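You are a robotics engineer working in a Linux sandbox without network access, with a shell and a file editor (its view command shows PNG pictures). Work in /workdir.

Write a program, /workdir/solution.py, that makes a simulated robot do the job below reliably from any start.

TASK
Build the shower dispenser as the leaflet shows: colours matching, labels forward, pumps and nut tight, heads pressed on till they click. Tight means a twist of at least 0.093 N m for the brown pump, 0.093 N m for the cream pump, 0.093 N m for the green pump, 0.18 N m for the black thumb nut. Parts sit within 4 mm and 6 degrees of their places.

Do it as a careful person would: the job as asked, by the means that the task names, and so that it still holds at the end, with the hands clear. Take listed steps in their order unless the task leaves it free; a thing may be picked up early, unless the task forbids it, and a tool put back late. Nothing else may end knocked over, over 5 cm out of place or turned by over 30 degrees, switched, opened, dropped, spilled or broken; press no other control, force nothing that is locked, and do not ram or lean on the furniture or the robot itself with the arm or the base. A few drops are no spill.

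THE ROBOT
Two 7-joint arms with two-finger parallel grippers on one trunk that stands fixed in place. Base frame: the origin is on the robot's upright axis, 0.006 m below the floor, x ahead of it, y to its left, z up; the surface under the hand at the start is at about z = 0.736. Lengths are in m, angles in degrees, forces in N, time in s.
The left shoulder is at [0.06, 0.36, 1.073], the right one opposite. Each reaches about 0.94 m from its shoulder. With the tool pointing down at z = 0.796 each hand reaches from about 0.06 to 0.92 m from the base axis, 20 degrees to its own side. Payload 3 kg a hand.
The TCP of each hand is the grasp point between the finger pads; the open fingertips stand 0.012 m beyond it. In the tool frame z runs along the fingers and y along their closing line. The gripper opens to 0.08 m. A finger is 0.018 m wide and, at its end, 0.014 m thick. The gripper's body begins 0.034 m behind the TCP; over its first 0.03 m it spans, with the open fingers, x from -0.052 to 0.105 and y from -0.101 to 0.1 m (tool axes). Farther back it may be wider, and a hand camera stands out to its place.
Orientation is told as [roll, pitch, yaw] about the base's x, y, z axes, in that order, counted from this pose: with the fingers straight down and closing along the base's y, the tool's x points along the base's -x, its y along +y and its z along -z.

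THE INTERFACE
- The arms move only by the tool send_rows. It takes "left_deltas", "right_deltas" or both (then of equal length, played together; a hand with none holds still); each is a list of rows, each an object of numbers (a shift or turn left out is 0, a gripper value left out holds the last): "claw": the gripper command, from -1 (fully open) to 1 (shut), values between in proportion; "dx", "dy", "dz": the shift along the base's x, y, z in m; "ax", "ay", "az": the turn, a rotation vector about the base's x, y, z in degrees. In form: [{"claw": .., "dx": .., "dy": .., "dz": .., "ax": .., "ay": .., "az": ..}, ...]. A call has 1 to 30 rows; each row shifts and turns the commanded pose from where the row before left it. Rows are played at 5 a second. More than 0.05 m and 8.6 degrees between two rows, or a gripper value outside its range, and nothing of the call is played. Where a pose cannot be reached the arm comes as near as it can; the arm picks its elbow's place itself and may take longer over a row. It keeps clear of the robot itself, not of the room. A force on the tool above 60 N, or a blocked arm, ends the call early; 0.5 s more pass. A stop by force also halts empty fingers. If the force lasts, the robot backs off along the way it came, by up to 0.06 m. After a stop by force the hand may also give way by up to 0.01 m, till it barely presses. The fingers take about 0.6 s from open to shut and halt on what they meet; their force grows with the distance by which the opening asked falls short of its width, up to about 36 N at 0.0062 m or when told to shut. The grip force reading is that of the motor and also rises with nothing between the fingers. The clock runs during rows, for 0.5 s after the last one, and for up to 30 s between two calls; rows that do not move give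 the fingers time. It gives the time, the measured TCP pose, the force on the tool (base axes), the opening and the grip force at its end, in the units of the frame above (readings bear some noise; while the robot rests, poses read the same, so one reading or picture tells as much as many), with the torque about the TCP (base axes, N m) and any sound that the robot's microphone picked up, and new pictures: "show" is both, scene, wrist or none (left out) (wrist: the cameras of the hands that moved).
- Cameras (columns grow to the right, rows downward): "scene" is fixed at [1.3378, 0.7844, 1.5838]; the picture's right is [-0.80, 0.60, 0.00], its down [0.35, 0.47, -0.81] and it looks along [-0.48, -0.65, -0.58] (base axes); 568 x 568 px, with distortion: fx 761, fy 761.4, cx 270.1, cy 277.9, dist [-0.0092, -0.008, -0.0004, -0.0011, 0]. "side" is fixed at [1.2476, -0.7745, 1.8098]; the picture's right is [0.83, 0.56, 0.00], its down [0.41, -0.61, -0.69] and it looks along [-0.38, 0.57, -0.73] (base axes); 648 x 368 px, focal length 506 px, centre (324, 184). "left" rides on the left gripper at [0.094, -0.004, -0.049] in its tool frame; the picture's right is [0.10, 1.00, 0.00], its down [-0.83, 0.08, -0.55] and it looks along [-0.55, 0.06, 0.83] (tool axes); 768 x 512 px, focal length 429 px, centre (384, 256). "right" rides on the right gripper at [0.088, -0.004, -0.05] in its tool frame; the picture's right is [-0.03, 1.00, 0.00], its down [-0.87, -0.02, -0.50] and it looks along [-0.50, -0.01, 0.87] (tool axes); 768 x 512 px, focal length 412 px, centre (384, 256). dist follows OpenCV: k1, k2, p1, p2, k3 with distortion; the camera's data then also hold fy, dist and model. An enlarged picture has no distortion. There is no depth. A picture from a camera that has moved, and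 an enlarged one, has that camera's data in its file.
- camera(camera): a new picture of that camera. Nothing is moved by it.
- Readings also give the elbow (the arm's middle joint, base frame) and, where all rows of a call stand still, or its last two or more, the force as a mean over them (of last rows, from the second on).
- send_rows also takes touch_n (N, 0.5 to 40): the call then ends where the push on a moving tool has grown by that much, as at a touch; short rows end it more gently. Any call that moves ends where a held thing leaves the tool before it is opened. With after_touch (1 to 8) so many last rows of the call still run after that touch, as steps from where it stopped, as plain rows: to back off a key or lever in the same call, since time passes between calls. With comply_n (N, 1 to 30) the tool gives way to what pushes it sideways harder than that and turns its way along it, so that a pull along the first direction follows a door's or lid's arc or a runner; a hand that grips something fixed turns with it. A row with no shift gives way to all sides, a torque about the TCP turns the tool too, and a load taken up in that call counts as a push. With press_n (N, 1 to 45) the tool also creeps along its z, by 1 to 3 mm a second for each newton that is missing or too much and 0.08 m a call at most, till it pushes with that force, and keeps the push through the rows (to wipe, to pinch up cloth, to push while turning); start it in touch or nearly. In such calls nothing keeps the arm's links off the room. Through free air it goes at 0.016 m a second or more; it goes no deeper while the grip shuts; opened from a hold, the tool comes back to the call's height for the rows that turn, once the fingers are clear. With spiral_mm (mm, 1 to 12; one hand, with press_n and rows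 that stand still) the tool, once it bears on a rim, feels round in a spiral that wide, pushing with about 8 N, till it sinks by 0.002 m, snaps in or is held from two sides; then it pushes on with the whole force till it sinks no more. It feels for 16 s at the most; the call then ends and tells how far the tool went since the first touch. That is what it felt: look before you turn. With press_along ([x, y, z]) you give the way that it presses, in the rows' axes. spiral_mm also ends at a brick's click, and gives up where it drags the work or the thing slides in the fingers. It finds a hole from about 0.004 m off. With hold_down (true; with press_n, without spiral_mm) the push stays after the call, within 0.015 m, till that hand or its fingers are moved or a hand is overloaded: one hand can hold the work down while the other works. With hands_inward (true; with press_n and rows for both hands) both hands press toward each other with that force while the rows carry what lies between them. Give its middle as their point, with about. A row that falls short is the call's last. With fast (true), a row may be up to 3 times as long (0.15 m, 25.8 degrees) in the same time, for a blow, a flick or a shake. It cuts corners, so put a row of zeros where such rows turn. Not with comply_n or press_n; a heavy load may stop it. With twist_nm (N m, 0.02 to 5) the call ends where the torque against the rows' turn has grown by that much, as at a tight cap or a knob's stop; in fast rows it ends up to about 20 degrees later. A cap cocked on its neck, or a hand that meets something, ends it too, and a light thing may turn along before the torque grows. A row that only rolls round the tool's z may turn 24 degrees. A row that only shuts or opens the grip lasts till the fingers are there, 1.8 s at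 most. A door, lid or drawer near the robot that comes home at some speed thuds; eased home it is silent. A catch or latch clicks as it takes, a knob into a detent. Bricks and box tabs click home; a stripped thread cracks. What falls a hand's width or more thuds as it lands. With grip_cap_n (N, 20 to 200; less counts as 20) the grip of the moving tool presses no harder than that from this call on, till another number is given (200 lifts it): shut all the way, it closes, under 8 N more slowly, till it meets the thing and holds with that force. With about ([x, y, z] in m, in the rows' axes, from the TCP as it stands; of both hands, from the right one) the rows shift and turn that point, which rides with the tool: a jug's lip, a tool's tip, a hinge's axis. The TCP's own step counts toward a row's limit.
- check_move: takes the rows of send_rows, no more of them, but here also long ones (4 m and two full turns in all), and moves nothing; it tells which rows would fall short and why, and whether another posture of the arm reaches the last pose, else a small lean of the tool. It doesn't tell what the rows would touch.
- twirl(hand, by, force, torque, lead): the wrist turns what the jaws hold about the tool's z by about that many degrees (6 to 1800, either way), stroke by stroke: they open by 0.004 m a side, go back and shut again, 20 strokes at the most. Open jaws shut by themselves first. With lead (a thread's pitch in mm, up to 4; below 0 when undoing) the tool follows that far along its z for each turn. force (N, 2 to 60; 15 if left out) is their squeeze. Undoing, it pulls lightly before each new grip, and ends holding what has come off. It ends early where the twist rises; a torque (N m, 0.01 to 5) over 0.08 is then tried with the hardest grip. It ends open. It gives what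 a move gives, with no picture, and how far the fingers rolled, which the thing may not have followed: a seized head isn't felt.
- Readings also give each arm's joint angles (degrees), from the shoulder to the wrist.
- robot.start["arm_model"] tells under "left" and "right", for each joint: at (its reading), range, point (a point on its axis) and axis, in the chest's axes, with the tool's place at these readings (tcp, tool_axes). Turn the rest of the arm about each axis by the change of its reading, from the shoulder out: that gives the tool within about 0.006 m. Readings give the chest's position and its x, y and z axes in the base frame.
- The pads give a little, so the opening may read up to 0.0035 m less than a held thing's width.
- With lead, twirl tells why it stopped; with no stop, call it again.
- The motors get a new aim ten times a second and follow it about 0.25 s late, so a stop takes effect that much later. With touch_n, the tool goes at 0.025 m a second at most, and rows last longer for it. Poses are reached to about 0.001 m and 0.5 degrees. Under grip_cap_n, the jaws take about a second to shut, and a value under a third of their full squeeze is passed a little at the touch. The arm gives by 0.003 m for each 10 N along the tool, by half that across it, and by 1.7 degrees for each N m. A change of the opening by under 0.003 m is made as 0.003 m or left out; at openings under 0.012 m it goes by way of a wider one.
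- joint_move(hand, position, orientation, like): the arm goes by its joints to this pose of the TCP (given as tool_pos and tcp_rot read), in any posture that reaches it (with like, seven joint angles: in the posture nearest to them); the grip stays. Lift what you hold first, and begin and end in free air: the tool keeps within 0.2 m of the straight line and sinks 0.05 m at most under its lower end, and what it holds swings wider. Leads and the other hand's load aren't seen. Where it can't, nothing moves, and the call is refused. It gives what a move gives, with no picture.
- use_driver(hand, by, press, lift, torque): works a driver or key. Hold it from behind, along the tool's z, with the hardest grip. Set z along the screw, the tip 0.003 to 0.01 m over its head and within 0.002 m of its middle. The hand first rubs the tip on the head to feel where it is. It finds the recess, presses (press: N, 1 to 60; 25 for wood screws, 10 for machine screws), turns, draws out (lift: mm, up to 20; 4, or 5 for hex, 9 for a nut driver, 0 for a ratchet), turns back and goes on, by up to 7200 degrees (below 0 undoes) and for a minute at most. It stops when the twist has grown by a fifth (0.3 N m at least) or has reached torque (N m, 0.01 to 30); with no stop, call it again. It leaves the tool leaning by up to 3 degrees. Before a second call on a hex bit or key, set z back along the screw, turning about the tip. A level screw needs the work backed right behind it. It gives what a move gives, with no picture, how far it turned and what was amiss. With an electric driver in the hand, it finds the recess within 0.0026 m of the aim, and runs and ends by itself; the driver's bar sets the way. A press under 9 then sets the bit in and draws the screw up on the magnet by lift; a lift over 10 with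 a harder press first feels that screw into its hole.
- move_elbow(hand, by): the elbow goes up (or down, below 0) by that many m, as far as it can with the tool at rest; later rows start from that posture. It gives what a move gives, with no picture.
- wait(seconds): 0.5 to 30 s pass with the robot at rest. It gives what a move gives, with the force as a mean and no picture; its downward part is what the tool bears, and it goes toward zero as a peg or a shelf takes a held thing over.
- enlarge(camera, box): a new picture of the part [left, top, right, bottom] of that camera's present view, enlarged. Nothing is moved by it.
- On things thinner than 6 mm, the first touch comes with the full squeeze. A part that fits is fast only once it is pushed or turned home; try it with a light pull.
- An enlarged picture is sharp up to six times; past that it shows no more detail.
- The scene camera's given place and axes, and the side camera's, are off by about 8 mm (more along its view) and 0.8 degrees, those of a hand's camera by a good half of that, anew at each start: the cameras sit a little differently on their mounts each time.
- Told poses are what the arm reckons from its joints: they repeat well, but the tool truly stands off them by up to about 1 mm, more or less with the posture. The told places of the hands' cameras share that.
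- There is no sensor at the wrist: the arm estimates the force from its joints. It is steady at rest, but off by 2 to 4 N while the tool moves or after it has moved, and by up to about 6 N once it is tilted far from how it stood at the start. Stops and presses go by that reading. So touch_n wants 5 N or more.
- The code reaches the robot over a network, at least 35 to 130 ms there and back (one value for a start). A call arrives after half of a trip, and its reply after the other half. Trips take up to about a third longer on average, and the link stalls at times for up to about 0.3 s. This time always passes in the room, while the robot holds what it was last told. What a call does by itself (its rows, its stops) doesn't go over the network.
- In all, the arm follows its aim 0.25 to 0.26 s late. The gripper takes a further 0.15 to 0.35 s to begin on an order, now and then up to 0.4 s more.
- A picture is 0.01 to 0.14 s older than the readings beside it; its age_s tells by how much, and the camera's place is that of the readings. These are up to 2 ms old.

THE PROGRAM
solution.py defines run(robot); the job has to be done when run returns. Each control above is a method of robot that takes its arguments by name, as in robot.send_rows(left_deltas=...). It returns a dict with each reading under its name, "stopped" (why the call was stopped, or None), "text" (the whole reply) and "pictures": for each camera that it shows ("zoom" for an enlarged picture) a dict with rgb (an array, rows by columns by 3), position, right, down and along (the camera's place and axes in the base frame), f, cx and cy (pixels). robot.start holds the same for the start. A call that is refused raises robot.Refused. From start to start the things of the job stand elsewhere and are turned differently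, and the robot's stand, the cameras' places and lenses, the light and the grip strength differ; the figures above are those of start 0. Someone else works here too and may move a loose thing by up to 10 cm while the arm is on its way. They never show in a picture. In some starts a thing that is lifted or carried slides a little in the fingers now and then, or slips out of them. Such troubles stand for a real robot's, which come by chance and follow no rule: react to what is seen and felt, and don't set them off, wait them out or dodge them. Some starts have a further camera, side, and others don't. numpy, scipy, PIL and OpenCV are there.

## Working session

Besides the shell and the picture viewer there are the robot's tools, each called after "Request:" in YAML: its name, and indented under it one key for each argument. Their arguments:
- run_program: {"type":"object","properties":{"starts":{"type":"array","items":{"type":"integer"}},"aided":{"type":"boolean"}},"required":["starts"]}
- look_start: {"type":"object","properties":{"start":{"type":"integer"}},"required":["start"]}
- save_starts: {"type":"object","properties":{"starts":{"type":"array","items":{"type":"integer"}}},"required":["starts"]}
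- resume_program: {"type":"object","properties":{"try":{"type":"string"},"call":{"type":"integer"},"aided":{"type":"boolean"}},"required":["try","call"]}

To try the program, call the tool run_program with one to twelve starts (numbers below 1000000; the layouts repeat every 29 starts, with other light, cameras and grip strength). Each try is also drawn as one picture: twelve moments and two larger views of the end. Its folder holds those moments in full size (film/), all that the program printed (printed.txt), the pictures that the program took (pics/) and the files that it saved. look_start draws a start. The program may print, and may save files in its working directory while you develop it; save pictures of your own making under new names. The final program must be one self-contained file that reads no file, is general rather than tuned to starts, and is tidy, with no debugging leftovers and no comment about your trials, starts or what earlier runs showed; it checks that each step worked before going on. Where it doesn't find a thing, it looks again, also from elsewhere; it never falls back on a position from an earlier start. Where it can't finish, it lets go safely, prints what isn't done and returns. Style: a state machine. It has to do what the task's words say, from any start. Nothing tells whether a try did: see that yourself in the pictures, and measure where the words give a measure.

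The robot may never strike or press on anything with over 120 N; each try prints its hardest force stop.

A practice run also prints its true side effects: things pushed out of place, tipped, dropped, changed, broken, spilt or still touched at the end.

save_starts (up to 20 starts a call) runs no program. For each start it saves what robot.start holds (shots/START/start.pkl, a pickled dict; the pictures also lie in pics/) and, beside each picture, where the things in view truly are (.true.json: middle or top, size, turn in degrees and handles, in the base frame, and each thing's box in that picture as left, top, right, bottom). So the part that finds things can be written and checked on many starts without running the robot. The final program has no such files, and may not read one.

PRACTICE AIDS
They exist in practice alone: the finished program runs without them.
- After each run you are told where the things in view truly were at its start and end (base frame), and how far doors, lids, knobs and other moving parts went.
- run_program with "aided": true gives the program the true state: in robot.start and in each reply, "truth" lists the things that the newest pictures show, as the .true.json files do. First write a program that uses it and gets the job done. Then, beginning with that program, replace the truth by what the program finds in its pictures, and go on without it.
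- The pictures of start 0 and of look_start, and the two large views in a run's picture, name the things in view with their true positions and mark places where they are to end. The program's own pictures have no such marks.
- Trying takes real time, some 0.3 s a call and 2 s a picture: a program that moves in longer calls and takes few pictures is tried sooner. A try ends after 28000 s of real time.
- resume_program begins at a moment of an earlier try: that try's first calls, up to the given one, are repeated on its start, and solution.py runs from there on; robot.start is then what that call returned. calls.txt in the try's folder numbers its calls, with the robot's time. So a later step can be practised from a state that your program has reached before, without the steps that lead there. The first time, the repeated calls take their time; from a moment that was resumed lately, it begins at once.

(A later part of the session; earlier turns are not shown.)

```bash
cd /workdir && cat src/f_plan.py
```

```text
from e_arm import *
# ---------------------------------------------------------------- planning

ANY_LEAN = np.arange(-170, 181, 10)
LEAST_GAP = 0.6 * MM
# How high over its seat a part starts its way down, and how far the tool may lean from its axis then.
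RISE = {"bottle": 0.055, "pump": 0.085, "plate": 0.045, "nut": 0.032, "head": 0.036}
SEAT_LEAN = {"bottle": 25, "pump": 100, "plate": 22, "nut": 7, "head": 13}


def hold(point, width, cost, closings=ALL_ROUND, leans=ANY_LEAN, backs=(3,), rolls=(0,), cants=(0,)):
    """Ways to take a part at a point (mm, degrees). The tool is turned round the part's axis, canted towards one
    finger, leant round its closing line, rolled round its own axis, and kept so far back."""
    closing, lean, back, roll, cant = np.array(list(itertools.product(closings, leans, backs, rolls, cants)), float).T
    poses = turn(Z, closing) @ turn(X, cant) @ turn(Y, lean) @ pose(TOOL_DOWN) @ turn(Z, roll)
    return np.array(point), poses @ shift(np.outer(-back * MM, Z)), width, cost + 0.03 * np.abs(back - backs[0])


HOLDS = {
    "bottle": [hold((0, 0, MOUTH), 21.6, 0, leans=(0, -10, 10, -20, 20), backs=(2, 4)),
               hold((0, 0, SHOULDER), 45, 0.5, SQUARE, np.arange(-30, 31, 10), (-8, 0)),
               *(hold((0, 0, z), 45, cost, SQUARE, np.arange(-130, 131, 10), (4, 14, 22))
                 for z, cost in ((25, 1), (42, 0.7), (60, 0.7)))],
    "pump": [hold((0, 0, COLLAR / 2), 29.7, 0, backs=(2, 5)),
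             *(hold((0, 0, COLLAR / 2), width, cost, leans=(-90, 90), backs=[back], rolls=(-roll, roll))
               for roll, width, back, cost in ((90, COLLAR, 20, 1.5), (70, 24.5, 20, 2.5), (50, 29, 20, 2.5),
                                               (20, 33, 9, 1.5))),
             *(hold((0, 0, z), width, cost) for z, width, cost in
               ((29, 13.1, 1.2), (37, 6.3, 1.2), (42, 6.3, 1.5), (-12, 11.3, 0.8), (-16, 11.3, 1.2),
                (-38, 3.8, 2), (-50, 3.8, 2.3), (-62, 3.8, 2.6)))],
    "plate": [hold((x, LIP_Y, LIP), 2, (x / 55) ** 2, (0, 180), np.arange(-40, 41, 5), (0, 1, 2, 3))
              for x in (0, -31, 31, -55, 55)],
    "nut": [hold((0, 0, 9.6), 23.2, 0, backs=(4, 6)), hold((0, 0, 13), 23.2, 0.3, backs=(4, 6)),
            hold((0, 0, 13), 23.2, 1.2, leans=np.arange(-50, 51, 5), backs=[10])],
    "head": [*(hold((0, 0, z), 24.1, cost, backs=(5, 2, 7)) for z, cost in ((HEAD / 2, 0), (14, 0.3), (3, 0.6))),
             hold((0, 0, 14), 24.1, 1.2, leans=np.arange(-50, 51, 5), backs=[10]),
             hold((0, 0, HEAD / 2), 28, 2, backs=[7], cants=(-22, 22)),
             hold((0, -25, 14), 6.3, 1.5, (90, 270), backs=(2, 5)),
             hold((0, -13.5, 10), 51, 1.2, (0, 180, -12, 12, 168, 192), backs=(3, 7), cants=(0, -22, 22))],
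}


@dataclass
class Grips:
    """Poses of the tool in a part's own frame, each with its width and cost."""
    poses: np.ndarray
    widths: np.ndarray
    costs: np.ndarray

    def __getitem__(self, index):
        return Grips(self.poses[index], self.widths[index], self.costs[index])

    @property
    def leans(self):
        return angle(self.poses[..., :3, 2], -Z)


@dataclass
class Move:
    """One way to take a part and set it down. The ways are offsets of the tool from where it grips or lets go."""
    hand: Hand
    grip: Grips
    cost: float
    pick_posture: np.ndarray
    opening: float = 0.0
    way_in: np.ndarray = None
    way_out: np.ndarray = None
    purpose: str = None
    goal: np.ndarray = None
    way_down: np.ndarray = None
    way_back: np.ndarray = None
    place_posture: np.ndarray = None


@cache
def grips_of(kind, shape, scale):
    found = [(shift(point * scale) @ poses, np.full(len(poses), width * scale), costs)
             for point, poses, width, costs in HOLDS[kind]]
    grips = Grips(*map(np.concatenate, zip(*found)))
    return grips[tool_room(grips.poses, grips.widths + 2 * MM, Obstacles(shape.skin)) > LEAST_GAP]


def way_room(tools, widths, ways, obstacles):
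    """The least gap that the gripper leaves on a way from each pose."""
    room, widths = np.full(len(tools), Obstacles.FAR), np.broadcast_to(widths, len(tools))
    for offset in along(ways):
        hopeful = room > LEAST_GAP
        moved = (shift(offset) @ tools)[hopeful]
        room[hopeful] = np.minimum(room[hopeful], tool_room(moved, widths[hopeful], obstacles))
    return room


def ways_back(tools, widths, obstacles):
    """For each pose, a clear way between it and free air for the open gripper, and the gap on that way."""
    back = -tools[:, :3, 2]
    ways, room = np.zeros((len(tools), 1, 3)), np.zeros(len(tools))
    for direction in (back, back * 0 + Z, unit(back * [1, 1, 0.15])):
        todo = room <= LEAST_GAP
        ways[todo, 0] = 0.05 * direction[todo]
        room[todo] = way_room(tools[todo], np.broadcast_to(widths, len(tools))[todo], ways[todo], obstacles)
    return ways, room


def tightness(room):
    return np.where(room > LEAST_GAP, 1.5 * np.exp(-room / (2.5 * MM)), np.inf)


class Planner:
    """Finds a hand, a grip and clear ways to bring one part nearer to its seat."""

    def __init__(self, scene, hands, part, place=None, others=None):
        self.scene, self.hands, self.part = scene, hands, part
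        self.others = others or scene.obstacles(without=[part])
        self.holder = next((hand for hand in hands if hand.load is part and place is None), None)
        self.place, self.supposed = part.pose if place is None else place, place is not None
        if part.round and 20 < tilt(self.place) < 160 and not self.holder:
            self.place = frame(self.place[:3, 2], Z, self.place[:3, 3])

    # -- taking the part

    @cached_property
    def everything(self):
        return Obstacles(np.vstack([self.others.points, apply(self.place, self.part.shape.skin)]), self.scene.ground)

    def gaps_along(self, way):
        skin = apply(self.place, thinned(self.part.shape.skin, 0.004))
        return self.scene.clearance(skin + along(way, 0.006)[:, None], [self.part])

    def exits(self):
        """Ways on which the part itself comes free."""
        if tilt(self.place) < 25 and self.place[2, 3] > self.scene.ground(self.place[:3, 3]) + 5 * MM \
                and self.scene.holds(self.place[:3, 3]):
            return [np.outer([0.01, RISE[self.part.kind]], unit(self.place[:3, 2] + Z))]
        ways = [np.array([0.01 * Z, 0.06 * Z])]
        if self.supposed:
            return ways
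        ways += [np.array([0.01 * (Z + side), 0.05 * (Z + side)]) for side in 0.6 * compass(ALL_ROUND[::3])]
        ways += [np.array([0.004 * Z + 0.002 * side, 0.02 * Z + length * side])
                 for length in (0.06, 0.12) for side in compass(ALL_ROUND[::2])]
        exits = []
        for way in ways:
            gaps = self.gaps_along(np.vstack([way, way[-1] + 0.06 * Z]))
            if gaps.min() > min(gaps[0], 0) - 0.5 * MM and gaps[-3:].min() > 5 * MM and gaps[5:].min() > MM:
                exits.append((norm(way[-1, :2]) - 8 * gaps.mean(), way))
        return [way for _, way in sorted(exits, key=lambda item: item[0])[:12]]

    @cached_property
    def picks(self):
        """The first halves of all moves, the cheapest first."""
        if self.holder:
            grip = Grips(inverse(self.holder.hold), self.holder.width + 2 * MM, self.holder.grip.costs)
            return [Move(self.holder, grip, 0.0, self.holder.posture)]
        grips = grips_of(self.part.kind, self.part.shape, self.scene.unit)
        grips = grips[(angle((self.place @ grips.poses)[:, :3, 2], -Z) < 72) & (grips.costs < (1 if self.supposed else 9))]
        grips = grips[tool_room(self.place @ grips.poses, grips.widths + 5 * MM, self.others) > LEAST_GAP]
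        tools, count = self.place @ grips.poses, len(grips.costs)
        costs, openings, ways_in = np.full(count, np.inf), np.zeros(count), np.zeros((count, 1, 3))
        for spare, extra in ((0.012, 0), (0.005, 0.8)):
            todo = np.isinf(costs)
            openings[todo] = grips.widths[todo] + spare
            ways_in[todo], room = ways_back(tools[todo], openings[todo], self.everything)
            costs[todo] = tightness(room) + extra
        ways_out, stuck = np.zeros((count, 2, 3)), np.isfinite(costs)
        for way in self.exits():
            ways_out[stuck] = way
            stuck[stuck] = way_room(tools[stuck], grips.widths[stuck], way, self.others) <= LEAST_GAP
        costs += grips.costs + (angle(tools[:, :3, 2], -Z) / 70) ** 2 + self.scene.dread(tools)
        keep, picks = np.flatnonzero(np.isfinite(costs) & ~stuck), []
        for hand in self.hands:
            above, strain = hand.reach_along(tools[keep], [ways_in[keep], ways_out[keep]], self.others)
            picks += [Move(hand, grips[k], costs[k] + extra, posture, openings[k], ways_in[k], ways_out[k])
                      for k, extra, posture in zip(keep, strain, above) if extra < np.inf]
        return sorted(picks, key=lambda pick: pick.cost)

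    @property
    def pick_cost(self):
        return self.picks[0].cost if self.picks else np.inf

    # -- setting it down

    def cheapest(self, purpose, goals, goal_costs, rise, dislike=lambda grip: 0):
        """The cheapest move to any of the goals and that goal's number. dislike(grip) adds to a grip's cost."""
        ranked = sorted(((pick.cost + dislike(pick.grip), pick) for pick in self.picks), key=lambda item: item[0])
        best, least, tried, way_down = (None, None), np.inf, set(), np.array([rise * Z])
        for cost, pick in ranked:
            if cost + goal_costs.min(initial=np.inf) + 0.3 + 0.03 * len(tried) >= least or len(tried) > 120:
                break
            hand, grip = pick.hand, pick.grip
            key = (hand.name, *(grip.poses[2] if self.part.round else grip.poses[:3]).round(2).ravel())
            if key in tried:
                continue
            tried.add(key)
            tools = goals @ grip.poses
            lean = angle(tools[:, :3, 2], -Z)
            total = cost + goal_costs + (lean / 90) ** 2
            keep = np.flatnonzero((lean < 102) & hand.near(tools) & (total < least))
            keep = keep[tool_room(tools[keep], grip.widths + 8 * MM, self.others) > LEAST_GAP]
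            keep = keep[np.argsort(total[keep])[:80]]
            ways, room = ways_back(tools[keep], grip.widths + 8 * MM, self.others)
            room = np.minimum(room, way_room(tools[keep], grip.widths, way_down, self.others))
            keep, ways, room = (values[room > LEAST_GAP] for values in (keep, ways, room))
            above, strain = hand.reach_along(tools[keep], [way_down, ways], self.others)
            total = total[keep] + tightness(room) + strain + self.scene.dread(tools[keep])
            total += 0.08 * np.abs(above - pick.pick_posture).max(1, initial=0)
            if total.min(initial=np.inf) < least:
                k, least = total.argmin(), total.min()
                best = replace(pick, cost=least, purpose=purpose, goal=goals[keep[k]], way_down=way_down,
                               way_back=ways[k], place_posture=above[k]), keep[k]
        return best

    def leading_on(self, purpose, goals, rests, costs, rise, sequel):
        """A cheap move to one of the goals, such that sequel() finds a next move from where the part then rests."""
        for _ in range(2 if self.supposed else 5):
            move, k = self.cheapest(purpose, goals, costs, rise)
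            if not move or sequel(Planner(self.scene, self.hands, self.part, rests[k], self.others)):
                return move
            steps = difference(rests, rests[k])
            alike = (norm(steps[:, 3:]) < 0.8) | (self.part.round and tilt(rests[k]) < 20)
            costs = costs + np.where(alike & (norm(steps[:, :3]) < 0.04), np.inf, 0.3 * alike)
        return None

    def to_seat(self):
        part = self.part
        seat = shift(Z * PERCH[part.kind] * self.scene.unit * (part.kind == "pump")) @ self.scene.seat(part)
        goals = seat @ turn(Z, np.arange(0, 360, 15) if part.round else [0])

        def dislike(grip):
            weak = grip.costs > (0.9 if part.kind in ("bottle", "plate") else 0.5)
            askew = part.kind == "head" and abs(grip.poses[1, 1]) > 0.3
            return np.inf if grip.leans > SEAT_LEAN[part.kind] or weak or askew else grip.leans / 60

        return self.cheapest("seat", goals, np.zeros(len(goals)), RISE[part.kind], dislike)[0]

    def to_rack(self):
        holes = self.scene.at(RACK_HOLES)
        depths = np.outer(np.r_[np.arange(-65, -12, 4), 8], Z) * self.scene.unit
        holes = holes[self.scene.clearance(holes[:, None] + depths, [self.part, self.scene.fixture]) > 6 * MM]
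        drop, spin, hole = box((0, 8, 22), np.arange(0, 360, 20), range(len(holes))).reshape(-1, 3).T
        rests = shift(holes[hole.astype(int)]) @ turn(Z, spin)
        goals = shift(np.outer(drop * MM, Z)) @ rests
        return self.leading_on("rack", goals, rests, drop / 20, RISE["pump"], Planner.to_seat)

    def spot_costs(self, points, radius=0.02):
        """How unfit places are for the part: too near other things, or too far from the arms that need it."""
        def distance(height):
            standing = self.others.points[self.others.points[:, 2] > self.scene.fixture.pose[2, 3] + height]
            return cKDTree(thinned(standing[:, :2], 0.003)).query(points[:, :2])[0]

        def stretch(hands):
            return np.min([norm((points - hand.chain.points[0])[:, :2]) for hand in hands], axis=0)

        room = distance(MM) - radius
        takers = {pick.hand for pick in self.picks if pick.cost < self.pick_cost + 2} or self.hands
        builder = min(self.hands, key=lambda hand: norm(hand.chain.points[0] - self.scene.holder.middle))
        return (2 * np.exp(-room / 0.02) + 3 * np.exp(-distance(0.035) / 0.05)
                + sum(15 * np.clip(stretch(hands) - 0.73, 0, None) for hands in (takers, [builder])))

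    def spots(self, radius):
        """Free places on the board, with their costs."""
        inset = radius / MM + 10
        cells = self.scene.at(box(np.arange(BOARD_X[0] + inset, BOARD_X[1] - inset, 10),
                                  np.arange(BOARD_Y[0] + inset, BOARD_Y[1] - inset, 10), [0]))
        costs, found = self.spot_costs(cells, radius) + 0.2 * self.scene.random.random(len(cells)), []
        for _ in range(7):
            found.append((cells[costs.argmin()], costs.min()))
            costs[norm(cells - found[-1][0]) < 0.06] = np.inf
        return found

    def to_spot(self, up, sequel):
        """A move that sets the part on a free spot, with this direction of its own upward."""
        shape, goals, rests, costs = self.part.shape, [], [], []
        spins, now = turn(Z, ALL_ROUND[::3]), self.place[2, :3]
        lie = swing(up, Z) @ shift(-shape.middle)
        slants = [slant for slant in (0, 10, 20) if slant == 0 or (angle(now, up) > 50 and self.part.kind != "bottle")]
        for spot, cost in self.spots(min(norm(apply(lie, shape.corners)[:, :2]).max(), 0.042)):
            for slant, drop in itertools.product(slants, (0, 0.005)):
                leaning = turn(lie[:3, :3] @ np.cross(now, up) + 1e-9 * X, slant) @ lie
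                rest, goal = (shift(spot + Z * (rise - apply(way, shape.corners)[:, 2].min())) @ spins @ way
                              for way, rise in ((lie, 0), (leaning, drop)))
                skins = apply(rest, thinned(shape.skin, 0.006))
                free = np.minimum(*(self.others.gaps(skins + rise * Z, 0.0) for rise in (0.012, 0.04))) > 0.0105
                goals, rests = goals + list(goal[free]), rests + list(rest[free])
                costs += [cost + 80 * drop + slant / 30] * free.sum()
        return self.leading_on("spot", *map(np.array, (goals, rests, costs)), 0.04, sequel) if goals else None

    def to_stand(self):
        """A move after which the part stands ready for its seat."""
        return self.to_rack() if self.part.kind == "pump" else self.to_spot(Z, Planner.to_seat)

    def onward(self):
        return self.to_seat() or self.to_stand()

    def aside(self, sequel=onward):
        """A move that lays the part on a free spot: much as it lies now, or on its side if it is upside down."""
        now = self.place[2, :3]
        sides = compass(np.array({"bottle": SQUARE, "head": (14, 166)}.get(self.part.kind, ALL_ROUND[::3])))
        if self.part.kind == "plate" or (tilt(self.place) < 45 and self.part.kind != "pump"):
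            return self.to_spot(Z, sequel)
        if self.part.round and 20 < tilt(self.place) < 160:
            return self.to_spot(unit(now * [1, 1, 0]), sequel)
        nearest = sides[np.argsort(angle(sides, now))[:1 + (tilt(self.place) > 150)]]
        return next(filter(None, (self.to_spot(side, sequel) for side in nearest)), None)

    def drag(self):
        """A move that presses on the part with shut fingers and draws it to where it is easier to take."""
        skin, centre = apply(self.place, self.part.shape.skin), apply(self.place, self.part.core)
        tops = thinned(skin[np.argsort(-skin[:, 2])], [0.014, 0.014, 9])
        leans = np.concatenate([turn(Y, (0, -20, 20, 30, 40)), turn(X, (-20, 20))])
        turns = (turn(Z, ALL_ROUND[::2])[:, None] @ leans @ pose(TOOL_DOWN)).reshape(-1, 4, 4)
        tips = np.c_[-np.sign(turns[:, 2, :2].round(2)) * [0.008, 0.013], np.full(len(turns), 0.012)]
        tools = (shift(tops + 3 * MM * Z)[:, None] @ turns @ shift(-tips)).reshape(-1, 4, 4)
        costs = np.add.outer(norm((tops - centre)[:, :2]) / 0.02, angle(turns[:, :3, 2], -Z) / 40).ravel()
        way_in, moves = np.array([0.04 * Z]), []
        keep = np.any([hand.near(tools) for hand in self.hands], axis=0)
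        keep &= self.scene.random.random(len(keep)) * keep.sum() < 2000
        keep[keep] = way_room(tools[keep], 0.0, way_in, self.everything) > LEAST_GAP
        keep[keep] = np.min([hand.reach(tools[keep], self.others)[1] for hand in self.hands], axis=0) < np.inf
        tools, costs = tools[keep], costs[keep] + self.scene.dread(tools[keep])
        ways = np.concatenate([length * compass(ALL_ROUND) for length in (0.03, 0.06, 0.1, 0.16)])[:, None]
        gains = np.subtract(*np.split(self.spot_costs(centre + np.vstack([0 * Z, ways[:, 0]])), [1]))
        for k in np.argsort(3 * norm(ways[:, 0]) - gains) if len(tools) else ():
            way, gaps, options = ways[k], self.gaps_along(ways[k] + 0.3 * MM * Z), []
            if gaps.min() < min(gaps[0], 0) - MM:
                continue
            keep = np.flatnonzero(way_room(tools, 0.0, way, self.others) > 2 * MM)
            keep = keep[np.argsort(costs[keep])[:100]]
            for hand in self.hands:
                above, strain = hand.reach_along(tools[keep], [way_in, way], self.others)
                options += [Move(hand, Grips(inverse(self.place) @ tool, 0.0, 0.0), cost, posture, 0.0, way_in, way, "drag")
                            for tool, cost, posture in zip(tools[keep], costs[keep] + strain, above) if cost < np.inf]
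            if options:
                moves.append((gains[k], min(options, key=lambda move: move.cost)))
                if Planner(self.scene, self.hands, self.part, shift(way[0]) @ self.place, self.others).picks:
                    return moves[-1][1]
            if len(moves) > 11:
                break
        return moves[0][1] if moves and moves[0][0] > 0.1 else None

    def anywhere(self):
        """Any move that takes the part to where there is more room, or nearer to the arms."""
        move = self.aside(bool) or self.to_spot(self.place[2, :3], bool)
        if self.holder:
            return move
        before, after = self.spot_costs(apply(np.array([self.place, move.goal if move else self.place]), self.part.core))
        return move if after < before - 0.5 else self.drag() or move

    def best(self, due=True):
        """The move that brings the part nearest to its seat, but into it only if it is due; or None."""
        direct = self.to_seat() if due and self.part.faced else None
        return direct or self.to_stand() or self.aside() or self.anywhere()


def boxed_in(scene, hands, part):
    """Whether a part will be much harder to take once the parts before it are in their seats."""
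    earlier = {other: scene.seat(other) for other in scene.parts.values()
               if STEPS.index(other.kind) <= STEPS.index(part.kind) and other is not part}
    if part.kind == STEPS[0] or norm(part.centre - scene.holder.middle) > 0.3:
        return False
    later = Planner(scene.supposing(earlier), hands, part).pick_cost
    return later > 2.5 and later >= Planner(scene.supposing(dict.fromkeys(earlier)), hands, part).pick_cost + 1


def hindrance(scene, hands, part):
    """A loose part that keeps this one from being taken and can be taken itself, or None."""
    near = [other for other in scene.loose() if other is not part and norm(other.centre - part.centre) < 0.25]
    gone = dict.fromkeys(near)
    if Planner(scene.supposing(gone), hands, part).picks:
        for other in sorted(near, key=lambda other: -norm(other.centre - part.centre)):
            del gone[other]
            if not Planner(scene.supposing(gone), hands, part).picks:
                if Planner(scene, hands, other).picks:
                    return other
                gone[other] = None
    return None
```

```bash
cd /workdir && cat src/d_scene.py src/b_models.py
```

```text
from c_vision import *
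# ---------------------------------------------------------------- the scene

class Obstacles:
    """Points to keep clear of, above a ground whose height is given by a function."""

    FAR = 0.025

    def __init__(self, points, ground=lambda points: -1):
        self.points, self.ground = points, ground
        self.tree = cKDTree(points, balanced_tree=False, compact_nodes=False)

    def gaps(self, centres, radii):
        """The least gap that each group of balls leaves."""
        distance = self.tree.query(centres, distance_upper_bound=np.max(radii) + self.FAR, eps=0.02)[0]
        return (np.minimum(distance, centres[..., 2] - self.ground(centres)) - radii).min(-1, initial=self.FAR)


class Part(Body):
    """A loose part of the kit. Its pose is None while it is not known where it is."""

    def __init__(self, kind, colour, shape):
        super().__init__(shape)
        self.kind, self.colour, self.name = kind, colour, f"{colour} {kind}"
        self.round, self.faced = kind in ("pump", "nut"), kind != "bottle"
        self.handled = self.fastened = self.done = False
        self.tries, self.last_seen = 0, None
        self.clarity = 0.45 if self.name == "green head" else 0.62
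        self.core = (shape.solids[0].min(0) + shape.solids[0].max(0)) / 2

    @property
    def centre(self):
        return apply(self.pose, self.core)

    def lose(self):
        self.last_seen, self.pose = self.centre, None

    def lies(self):
        """The orientations in which the part can rest, as poses that put its core at the origin."""
        side = turn(X, 90)
        ways = {"bottle": [(np.eye(4), 90, 10), (side, 360, 10), (turn(X, 55), 360, 15)],
                "pump": [(side, 360, 6), (turn(X, 79), 360, 6), (np.eye(4), 1, 1)],
                "plate": [(np.eye(4), 360, 4), (turn(X, 171), 360, 4)],
                "nut": [(np.eye(4), 1, 1), (side, 180, 20)],
                "head": [(way, 360, 15) for way in [*turn(X, [0, -25, 25, 180]), *side @ turn(Z, [-76, 76])]]}
        turns = [turn(Z, np.arange(0, span, step)) @ way for way, span, step in ways[self.kind]]
        return np.concatenate(turns) @ shift(-self.core)


class Scene:
    """What is known about the things on the table."""

    def __init__(self):
        self.fixture, self.furniture, self.parts, self.order = None, [], {}, COLOURS
        self.random, self.mishaps = np.random.default_rng(0), []

    def furnish(self, fixture, scale):
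        self.fixture = Body(Shape(*bench_pieces(), scale, spacing=4, grain=3), fixture.pose)
        self.holder = Body(Shape(*holder_pieces(), scale, spacing=3, grain=3), fixture.pose)
        self.furniture, self.unit = [self.fixture, self.holder], scale * MM
        self.table = fixture.pose @ shift(-Z * BOARD_DEPTH * self.unit)
        for kind, make in PART_SHAPES.items():
            shape = make(scale)
            for colour in {"plate": ["steel"], "nut": ["black"]}.get(kind, COLOURS):
                self.parts[kind, colour] = Part(kind, colour, shape)

    def at(self, millimetres):
        """Points of the fixture."""
        return apply(self.fixture.pose, np.asarray(millimetres) * self.unit)

    def seat(self, part):
        """The pose of a part in the finished dispenser."""
        if part.kind in ("plate", "nut"):
            point = {"plate": [0, POCKETS[1, 1], POST[2]], "nut": POST + Z * PLATE}[part.kind]
        else:
            point = POCKETS[self.order.index(part.colour)] + Z * SEAT_HEIGHTS[part.kind]
        return self.holder.pose @ shift(np.array(point) * self.unit)

    def misfit(self, part):
        """How far a part is beside its seat and above it, in millimetres, and by how many degrees it is turned."""
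        local = inverse(self.seat(part)) @ part.pose
        point = (POST[1] - POCKETS[1, 1]) * Y * (part.kind == "plate")
        offset = apply(local, point * self.unit) / self.unit - point
        return norm(offset[:2]), offset[2], max(tilt(local), 0 if part.round else abs(heading(local[:3, 0])))

    def bodies(self, without=()):
        return [body for body in (*self.furniture, *self.parts.values()) if body.pose is not None and body not in without]

    def loose(self):
        return [part for part in self.parts.values() if part.pose is not None and not part.done]

    def supposing(self, places):
        """A copy of the scene in which some parts have these other places, or none."""
        other = copy.copy(self)
        other.parts = {key: copy.copy(part) if part in places else part for key, part in self.parts.items()}
        for part, place in places.items():
            other.parts[part.kind, part.colour].pose = place
        return other

    def holds(self, point):
        """Whether a point lies over the holder or a hole of the rack."""
        over_holder = (np.abs(apply(inverse(self.holder.pose), point)[:2]) < np.array([95, 45]) * self.unit).all()
        return over_holder or norm(self.at(RACK_HOLES) - point).min() < 0.015

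    def dread(self, tools):
        """A cost for tool poses that are like those at which something has gone wrong."""
        return sum(1.2 * np.exp(-apart(tools, mishap, 0.03, 25) ** 2) for mishap in self.mishaps if tools.size)

    def ground(self, points):
        if self.fixture is None:
            return TABLE_HEIGHT + 0.29
        local = (points - self.fixture.pose[:3, 3]) @ self.fixture.pose[:3, :2] / self.unit
        inside = (np.abs(local[..., 0]) < BOARD_X[1]) & (local[..., 1] > BOARD_Y[0]) & (local[..., 1] < BOARD_Y[1])
        return np.where(inside, self.fixture.pose[2, 3], self.table[2, 3])

    def obstacles(self, without=()):
        skins = [apply(body.pose, body.shape.skin) for body in self.bodies(without)]
        return Obstacles(np.vstack(skins + [np.zeros((1, 3))]), self.ground)

    def clearance(self, points, without=(), most=0.015):
        """The least gap from each group of points to the bodies; below zero where it sinks into one."""
        return np.min([body.clearances(points, most).min(-1) for body in self.bodies(without)], axis=0)

    def balance(self, view):
        if self.fixture is None:
            return view
        board = self.at(box(np.linspace(*BOARD_X, 90), np.linspace(*BOARD_Y, 36), [2]))
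        wood = self.at(box(np.linspace(-400, 400, 60), (-260, -230, -200, -185, 125, 140, 155), [2 - BOARD_DEPTH]))
        view.balance(*(spots[view.sees(spots, self.bodies())] for spots in (board, wood)))
        return view

    # -- finding parts

    def tint(self, colour, points, views, others, doubt=0.1):
        """How surely each point shows this colour in all views that see it."""
        total = count = 0
        for view in views:
            seen = view.sees(points, others)
            total, count = total + seen * np.sqrt(view.shows(colour, points)), count + seen
        return (total / (count + doubt)) ** 2

    def seeds(self, part, views, near, radius):
        """Places where the part may rest, since its colour stands out just above them; the likeliest first."""
        size, height = {"bottle": (0.02, 0.024), "plate": (0.04, 0.004)}.get(part.kind, (0.01, 0.012))
        step, others = size / 2.5, self.bodies([part])
        span = np.arange(-radius, radius, step)
        cells = box(span, span, [0]) + near
        cells[:, 2] = self.ground(cells)
        tint = np.zeros(len(cells))
        local = np.abs(apply(inverse(self.table), cells)[:, :2]) / [0.42, 0.26]
        remoteness = np.clip(local.max(1), 1, None)
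        close = remoteness < 1.7
        tint[close] = self.tint(part.colour, cells[close] + height * Z, views, others, 1.0)
        tint = tint.reshape(len(span), -1)
        blob = ndimage.gaussian_filter(tint, 1.3) - 0.9 * ndimage.gaussian_filter(tint, 5)
        peaks = np.flatnonzero((blob == ndimage.maximum_filter(blob, 7)) & (blob > 0.025))
        seeds = list(cells[peaks[np.argsort(-blob.ravel()[peaks] / remoteness[peaks] ** 3)]])
        perches = list(self.at(RACK_HOLES + Z * TUBE_END)) * (part.kind == "pump")
        if part.handled:
            tops = thinned(self.obstacles([part]).points, 0.006)
            tops = tops[(tops[:, 2] > self.ground(tops) + 0.01) & (norm((tops - near)[:, :2]) < radius)]
            tint = self.tint(part.colour, tops + height * Z, views, others, 1.0)
            perches += list(thinned(tops[np.argsort(-tint)[:min(30, (tint > 0.15).sum())]], 0.03)[:3])
        return seeds[:1] + perches + seeds[1:24]

    def lift(self, part):
        """How far the part is above the ground."""
        corners = apply(part.pose, part.shape.corners)
        return np.percentile(corners[:, 2] - self.ground(corners), 3)

    def credit(self, part, views):
        """How well the views bear out the part's outline and colour at its pose."""
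        others, solid = self.bodies([part]), part.shape.solids[0]
        inner = apply(part.pose, part.core + 0.6 * (solid - part.core)[::len(solid) // 40 + 1])
        seen = sum(view.sees(inner, others) for view in views) > 0
        tint = self.tint(part.colour, inner[seen], views, others).mean() if seen.any() else 0
        return agreement(part, views, others) * min(1, 0.4 + 1.5 * tint, 0.6 + seen.mean()) * (self.lift(part) > -5 * MM)

    def bore_shows(self, head, views):
        """Whether the upper end of a head is dark in its middle, as its underside is."""
        end = (HEAD + 0.5 if tilt(head.pose) < 90 else -0.5)
        points = apply(head.pose, np.vstack([ring(1, end, sides=8), ring(7, end, sides=8)]) * self.unit)
        lights = [view.hues(points)[0] for view in views if view.sees(points, self.bodies(), 0).all()]
        return sum(np.median(light[8:]) - light[:8].mean() - 0.2 for light in lights) > 0

    def seems_flipped(self, part, views):
        """Whether a head or the nut, whose outlines hardly tell it, lies the other way up than supposed."""
        upward = part.pose[2, 2]
        if part.kind == "head" and abs(upward) > 0.7:
            return self.bore_shows(part, views) == (upward > 0)
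        return part.kind == "nut" and abs(upward) > 0.95 and 2.8 * MM < -upward * self.lift(part) < 7 * MM

    def refine(self, part, guess, views):
        """Fits the part from a close guess. Gives its credit and its pose."""
        part.pose, others = guess, self.bodies([part])
        fit(part, views, (4, 2.5, 1.5), others)
        if self.seems_flipped(part, views):
            part.pose = part.pose @ about(part.core, turn(Y, 180))
            fit(part, views, (4, 2.5, 1.5), others)
        return self.credit(part, views), part.pose

    def settle(self, part, guess, views):
        """Like refine(), from a rough guess."""
        for blur in (4 * MM, 3 * MM):
            spins = self.random.normal(size=(60, 3)) * 2.2 * blur / part.shape.radius * (np.arange(60) > 0)[:, None]
            poses = about(apply(guess, part.core), pose(Rotation.from_rotvec(spins).as_matrix())) @ guess
            guess = likeliest(part.shape, poses, box(*[np.arange(-2, 3) * 0.7 * blur] * 3), views,
                              self.bodies([part]), blur)
        return self.refine(part, guess, views)

    def guesses(self, part, seed, views):
        """The three best poses for a part that rests near the seed, each with its score."""
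        lies, found = part.lies(), []
        blur, count = {"bottle": (4.5 * MM, 7), "plate": (5 * MM, 14)}.get(part.kind, (3 * MM, 4))
        moves = box(*[np.arange(-count, count + 1) * blur] * 2, [0])
        poses = shift(seed - np.outer(apply(lies, part.shape.corners)[..., 2].min(1), Z)) @ lies
        scores = likeness(part.shape, poses, moves, views, self.bodies([part]), blur)
        for _ in range(3):
            which, move = np.unravel_index(scores.argmax(), scores.shape)
            found.append((scores[which, move], shift(moves[move]) @ poses[which]))
            scores[norm(difference(poses, poses[which])[:, 3:]) < 0.7] = 0
        return found

    def find(self, part, views):
        """Seeks a part: round where it should be, or else all over the table. Tells whether it was found."""
        before, found = part.pose, [(0.7 * part.clarity, None)]
        seeds = self.seeds(part, views, *((self.fixture.middle, 0.65) if before is None else (part.centre, 0.15)))
        if before is not None:
            credit, place = self.refine(part, before, views)
            found.append((credit + 0.04, place))
        for first in range(0, len(seeds), 4):
            guesses = [guess for seed in seeds[first:first + 4] for guess in self.guesses(part, seed, views)]
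            guesses.sort(key=lambda guess: -guess[0])
            found += [self.settle(part, guess, views) for score, guess in guesses[:4]
                      if score > max(0.8 * guesses[0][0], 0.2)]
            if max(credit for credit, _ in found) > part.clarity:
                break
        part.pose = max(found, key=lambda item: item[0])[1]
        if before is not None:
            part.last_seen = apply(before, part.core)
        if part.kind == "bottle":
            self.keep_face(part, before)
        if part.pose is not None and part.kind != "pump" and abs(self.lift(part)) < 3 * MM \
                and np.radians(tilt(part.pose)) * part.shape.radius < 3 * MM:
            part.pose = about(part.centre, swing(part.pose[:3, 2], Z)) @ part.pose
            part.pose = shift(-Z * self.lift(part)) @ part.pose
        return part.pose is not None

    def track(self, views):
        """Follows the board and the holder, which slide when they are pushed."""
        built = [part for part in self.parts.values() if part.done]
        for body, riders in ((self.fixture, []), (self.holder, built)):
            others = [other for other in self.bodies() if other is not body]
            places = [(agreement(body, views, others), body.pose)]
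            for reaches in ((4, 2.5, 1.5), (25, 15, 8, 4, 2)):
                fit(body, views, reaches, others, NUDGED if reaches[0] < 10 else LEVEL, riders=riders)
                places.append((agreement(body, views, others) - 0.15 * (reaches[0] > 10), body.pose))
                if places[-1][0] > 0.55:
                    break
            body.move(difference(body.pose, max(places, key=lambda item: item[0] * (item[0] > 0.4))[1]), riders)

    def opening(self, part):
        """A point just over the neck, stem or stud that takes a part."""
        if part.kind in ("plate", "nut"):
            return apply(self.holder.pose, np.r_[POST[:2], STUD_TOP + 2] * self.unit)
        height = MOUTH if part.kind == "pump" else SEAT_HEIGHTS["pump"] + STEM_TOP
        return apply(self.seat(self.parts["bottle", part.colour]), (height + 3) * Z * self.unit)

    def sight_seat(self, part, views):
        """The seat of a part in the hand, shifted to where the views show the neck, stem or stud that takes it."""
        scene = self.supposing({part: None})
        scene.track(views)
        if part.kind == "bottle":
            return self.seat(part)
        taker = self.parts.get(({"pump": "bottle", "head": "pump"}.get(part.kind), part.colour))
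        mate = Body(taker.shape, self.seat(taker)) if taker else Body(stud_shape(self.unit / MM), self.holder.pose)
        before = mate.middle
        fit(mate, views, (3, 2, 1, 0.6), scene.bodies([taker or self.holder]), SHIFTED)
        return shift((mate.middle - before) * [1, 1, 0]) @ self.seat(part)

    def review(self, views, subject):
        """Follows whatever else has moved, among the things that these views of a subject show well."""
        self.track(views)
        for part in (part for part in self.loose() if part is not subject):
            skin, others = apply(part.pose, part.shape.skin[::20]), self.bodies([part])
            if all(view.sees(skin, others).mean() > 0.7 for view in views) and self.credit(part, views) < 0.6 * part.clarity:
                self.find(part, views)

    # -- print and colours

    def read_order(self, views):
        """Which colour goes into which pocket, by the tags on the holder's front."""
        tags = [apply(self.holder.pose, box(x + np.linspace(-20, 20, 9), [TAG_Y], (16, 31)) * self.unit)
                for x in POCKETS[:, 0]]
        tints = {colour: [self.tint(colour, tag, views, self.bodies()).mean() for tag in tags] for colour in COLOURS}
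        self.order = max(itertools.permutations(COLOURS),
                         key=lambda order: sum(tints[colour][k] for k, colour in enumerate(order)))

    @staticmethod
    def keep_face(bottle, before):
        """A bottle's label is still known to be on the same face only if the bottle is much where it was."""
        bottle.faced &= before is not None and bottle.pose is not None
        if bottle.faced:
            ways = bottle.pose @ turn(Z, SQUARE)
            changes = apart(ways, before, 0.015, 23)
            bottle.pose, bottle.faced = ways[changes.argmin()], bool(changes.min() < 1)

    def read_label(self, bottle, views):
        """Turns a bottle's frame to where its label is. Gives the normals of the faces that are still in doubt."""
        faces, strengths = bottle.pose @ turn(Z, SQUARE), np.full(4, np.nan)
        heights = np.add.outer(LABEL_ROWS, np.add.outer((-1.5, 0, 1.5), (-0.7, 0, 0.7)))
        patch = box(np.arange(-13, 13, 0.5), [-BOTTLE_HALF], heights.ravel()) * self.unit
        for (k, face), view in itertools.product(enumerate(faces), views):
            points = apply(face, patch)
            if angle(view.eye - points.mean(0), -face[:3, 1]) < 68 and view.sees(points[::37], self.bodies([bottle])).all():
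                light = view.hues(points)[0].reshape(-1, *heights.shape).mean((0, 3))
                below, name, above = light * (-4 if bottle.colour == "cream" else 1)
                strengths[k] = np.fmax(strengths[k], (name - np.maximum(below, above)).max())
        unseen = np.isnan(strengths)
        if (strengths > 0.1).any() or unseen.sum() <= 1:
            bottle.pose, bottle.faced = faces[np.where(unseen, 0.1, strengths).argmax()], True
        elif not unseen[0]:
            bottle.faced = False
        return -faces[unseen & (not bottle.faced), :3, 1]
from a_geometry import *
# ---------------------------------------------------------------- the kit

# Proportions of the kit in millimetres. Its true size, like every place, is measured anew at each start.
# The fixture (board, holder and rack) has its origin on the board under the holder's middle,
# x along the row of pockets towards the rack, and y to the back.
BOARD_X, BOARD_Y, BOARD_DEPTH = (-347.5, 347.5), (-170.8, 110.5), 8.8
POCKETS = np.array([(x, -11.4, 7.0) for x in (-62, 0, 62)])
POCKET_RIM, TAG_Y = 41.8, -39.5
POST = np.array([0, 35.6, 104.2])
STUD_TOP = 119.7
RACK_HOLES = np.array([(238.6 + x, 49.6, 69.1) for x in (-60, 0, 60)])
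BOTTLE_HALF, SHOULDER, MOUTH = 22.5, 80.1, 91.7
LABEL_ROWS = (51.3, 57.4, 62.0)  # the name, and the blank rows under and over it
COLLAR_RADIUS, COLLAR, BOSS_TOP, STEM_TOP, TUBE_END = 14.86, 16.9, 25.1, 42.9, -65.8
HEAD_RADIUS, HEAD = 12.05, 18.6
NUT_RADIUS, NUT = 11.6, 15.0
PLATE_HALF, PLATE_BACK, PLATE, LIP_Y, LIP = 89.3, 60.0, 2.0, -22.2, 15.3
SEAT_HEIGHTS = {"bottle": 0.0, "pump": 80.8, "head": 111.7}
# How far above its seat a part rests before it is screwed or pressed home.
PERCH = {"bottle": 0.0, "pump": 7.6, "plate": 0.0, "nut": 7.0, "head": 2.0}


def rod(a, b, radius):
    a, b = np.array(a, float), np.array(b, float)
    return apply(frame(b - a, X, a), lathe([(radius, 0), (radius, norm(b - a))], sides=12))


def board_shape(scale):
    return Shape([box(BOARD_X, BOARD_Y, (-BOARD_DEPTH, 0))], scale=scale, spacing=8)


def bench_pieces():
    """The solids and marks of the board with its rack."""
    rack_x, rack_y, rack_z = RACK_HOLES[1]
    across = (rack_y - 21.5, rack_y + 21.5)
    solids = [box(BOARD_X, BOARD_Y, (-BOARD_DEPTH, 0)),
              box((rack_x - 88, rack_x + 88), across, (rack_z - 7, rack_z)),
              box((rack_x - 88, rack_x - 81), across, (0, rack_z - 7)),
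              box((rack_x + 81, rack_x + 88), across, (0, rack_z - 7))]
    return solids, [(ring(7.55, z, x, y, 16), Z) for x, y, z in RACK_HOLES]


def holder_pieces():
    row = POCKETS[1, 1]
    solids = [np.vstack([oblong(103, 51.2, z, 10.6) for z in (0, 6)]),
              box((-91.9, 91.9), (row - 26.6, row + 26.6), (6, POCKET_RIM)),
              lathe([(6.45, 6), (6.45, POST[2])], *POST[:2], sides=24),
              lathe([(2.6, POST[2]), (2.6, STUD_TOP - 0.8), (1.8, STUD_TOP)], *POST[:2], sides=12)]
    return solids, [(oblong(23.45, 23.45, POCKET_RIM, 0, x, y), Z) for x, y, _ in POCKETS]


def fixture_shape(scale):
    return Shape(*(a + b for a, b in zip(bench_pieces(), holder_pieces())), scale, spacing=4)


def stud_shape(scale):
    return Shape(holder_pieces()[0][-1:], [(ring(1.8, STUD_TOP, *POST[:2], 12), Z)], scale, spacing=0.7)


def bottle_shape(scale):
    profile = [(2.3, 0), (0.7, 0.7), (0, 2.3), (0, SHOULDER - 3.6), (1.05, SHOULDER - 1.05), (3.6, SHOULDER)]
    body = np.vstack([oblong(BOTTLE_HALF - inset, BOTTLE_HALF - inset, z, 6.8 - inset) for inset, z in profile])
    return Shape([body, lathe([(10.8, SHOULDER), (10.8, MOUTH)])], [(ring(8.27, MOUTH), Z)], scale, grain=3)


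def pump_shape(scale):
    return Shape([lathe([(COLLAR_RADIUS, 0), (COLLAR_RADIUS, COLLAR - 1.2), (COLLAR_RADIUS - 1.2, COLLAR)]),
                  lathe([(6.55, COLLAR), (6.55, BOSS_TOP - 0.6), (5.95, BOSS_TOP)], sides=20),
                  lathe([(3.15, BOSS_TOP), (3.15, STEM_TOP - 0.5), (2.65, STEM_TOP)], sides=12),
                  lathe([(5.65, 0), (5.65, -14.7), (2.2, -24.2)], sides=20),
                  lathe([(1.9, -24.2), (1.9, TUBE_END)], sides=12)], scale=scale)


def head_shape(scale):
    cap = lathe([(HEAD_RADIUS - inset, HEAD - drop) for inset, drop in
                 [(0, HEAD), (0, 2.65), (0.35, 1.3), (1.3, 0.35), (2.65, 0)]])
    nozzle = [rod((0, -11, 14), (0, -33.1, 13.85), 3.15), rod((0, -32.3, 14.15), (0, -36.6, 10.2), 3.15)]
    return Shape([cap] + nozzle, [(ring(3.3, 0, sides=12), -Z)], scale)


def nut_shape(scale):
    bore = [(ring(2.8, NUT, sides=12), Z), (ring(2.8, 0, sides=12), -Z)]
    return Shape([lathe([(NUT_RADIUS, 4.3), (NUT_RADIUS, NUT)]), lathe([(7.5, 0), (7.5, 4.3)])], bore, scale)


def plate_shape(scale):
    length = (-PLATE_HALF, PLATE_HALF)
    marks = []
    for z, normal in ((PLATE, Z), (0, -Z)):
        marks += [(ring(8.55, z, x, sides=20), normal) for x in POCKETS[:, 0]]
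        marks.append((ring(3.63, z, 0, POST[1] - POCKETS[1, 1], 12), normal))
    return Shape([box(length, (LIP_Y + 1, PLATE_BACK), (0, PLATE)), box(length, (LIP_Y - 1, LIP_Y + 1), (0, LIP))],
                 marks, scale, spacing=3, grain=3)


def leaflet_shape(scale):
    profile = ((-87, 2), (-84, 0), (47, 250), (50, 248.5), (92, 0))
    return Shape([[(x, y, z) for x in (-195.5, 195.5) for y, z in profile]], scale=scale, spacing=8, grain=5)


def basket_shape(half_x, half_y, height):
    return Shape([np.vstack([oblong(half_x, half_y, z, 15) for z in (0, height)])], spacing=8, grain=5)


PART_SHAPES = {"plate": plate_shape, "bottle": bottle_shape, "pump": pump_shape, "nut": nut_shape,
               "head": head_shape}


def gripper_shape(width):
    """The fingers, for what they hide in their own camera's pictures."""
    solids = []
    for side in (-1, 1):
        pad = box((-9, 9), (0, 14.5), (-6, 12))
        link = np.vstack([box((-9, 9), (7, 14.5), [-6]), box((-10.5, 10.5), (10, 24.5), (-23, -34))])
        solids += [(corners + [0, width / MM / 2, 0]) * [1, side, 1] for corners in (pad, link)]
    return Shape(solids)


def fingertip_shape(width):
    """The lines on the fingertips by which a hand's camera is calibrated."""
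    lines = [((9.65, -4), (9.65, 7)), ((14.6, -4), (14.6, 7)), ((3, 9.9), (13, 9.9))]
    return Shape([], [([(8.75, side * (width / MM / 2 + y), z) for y, z in ends], X)
                      for ends in lines for side in (-1, 1)], spacing=1)
```

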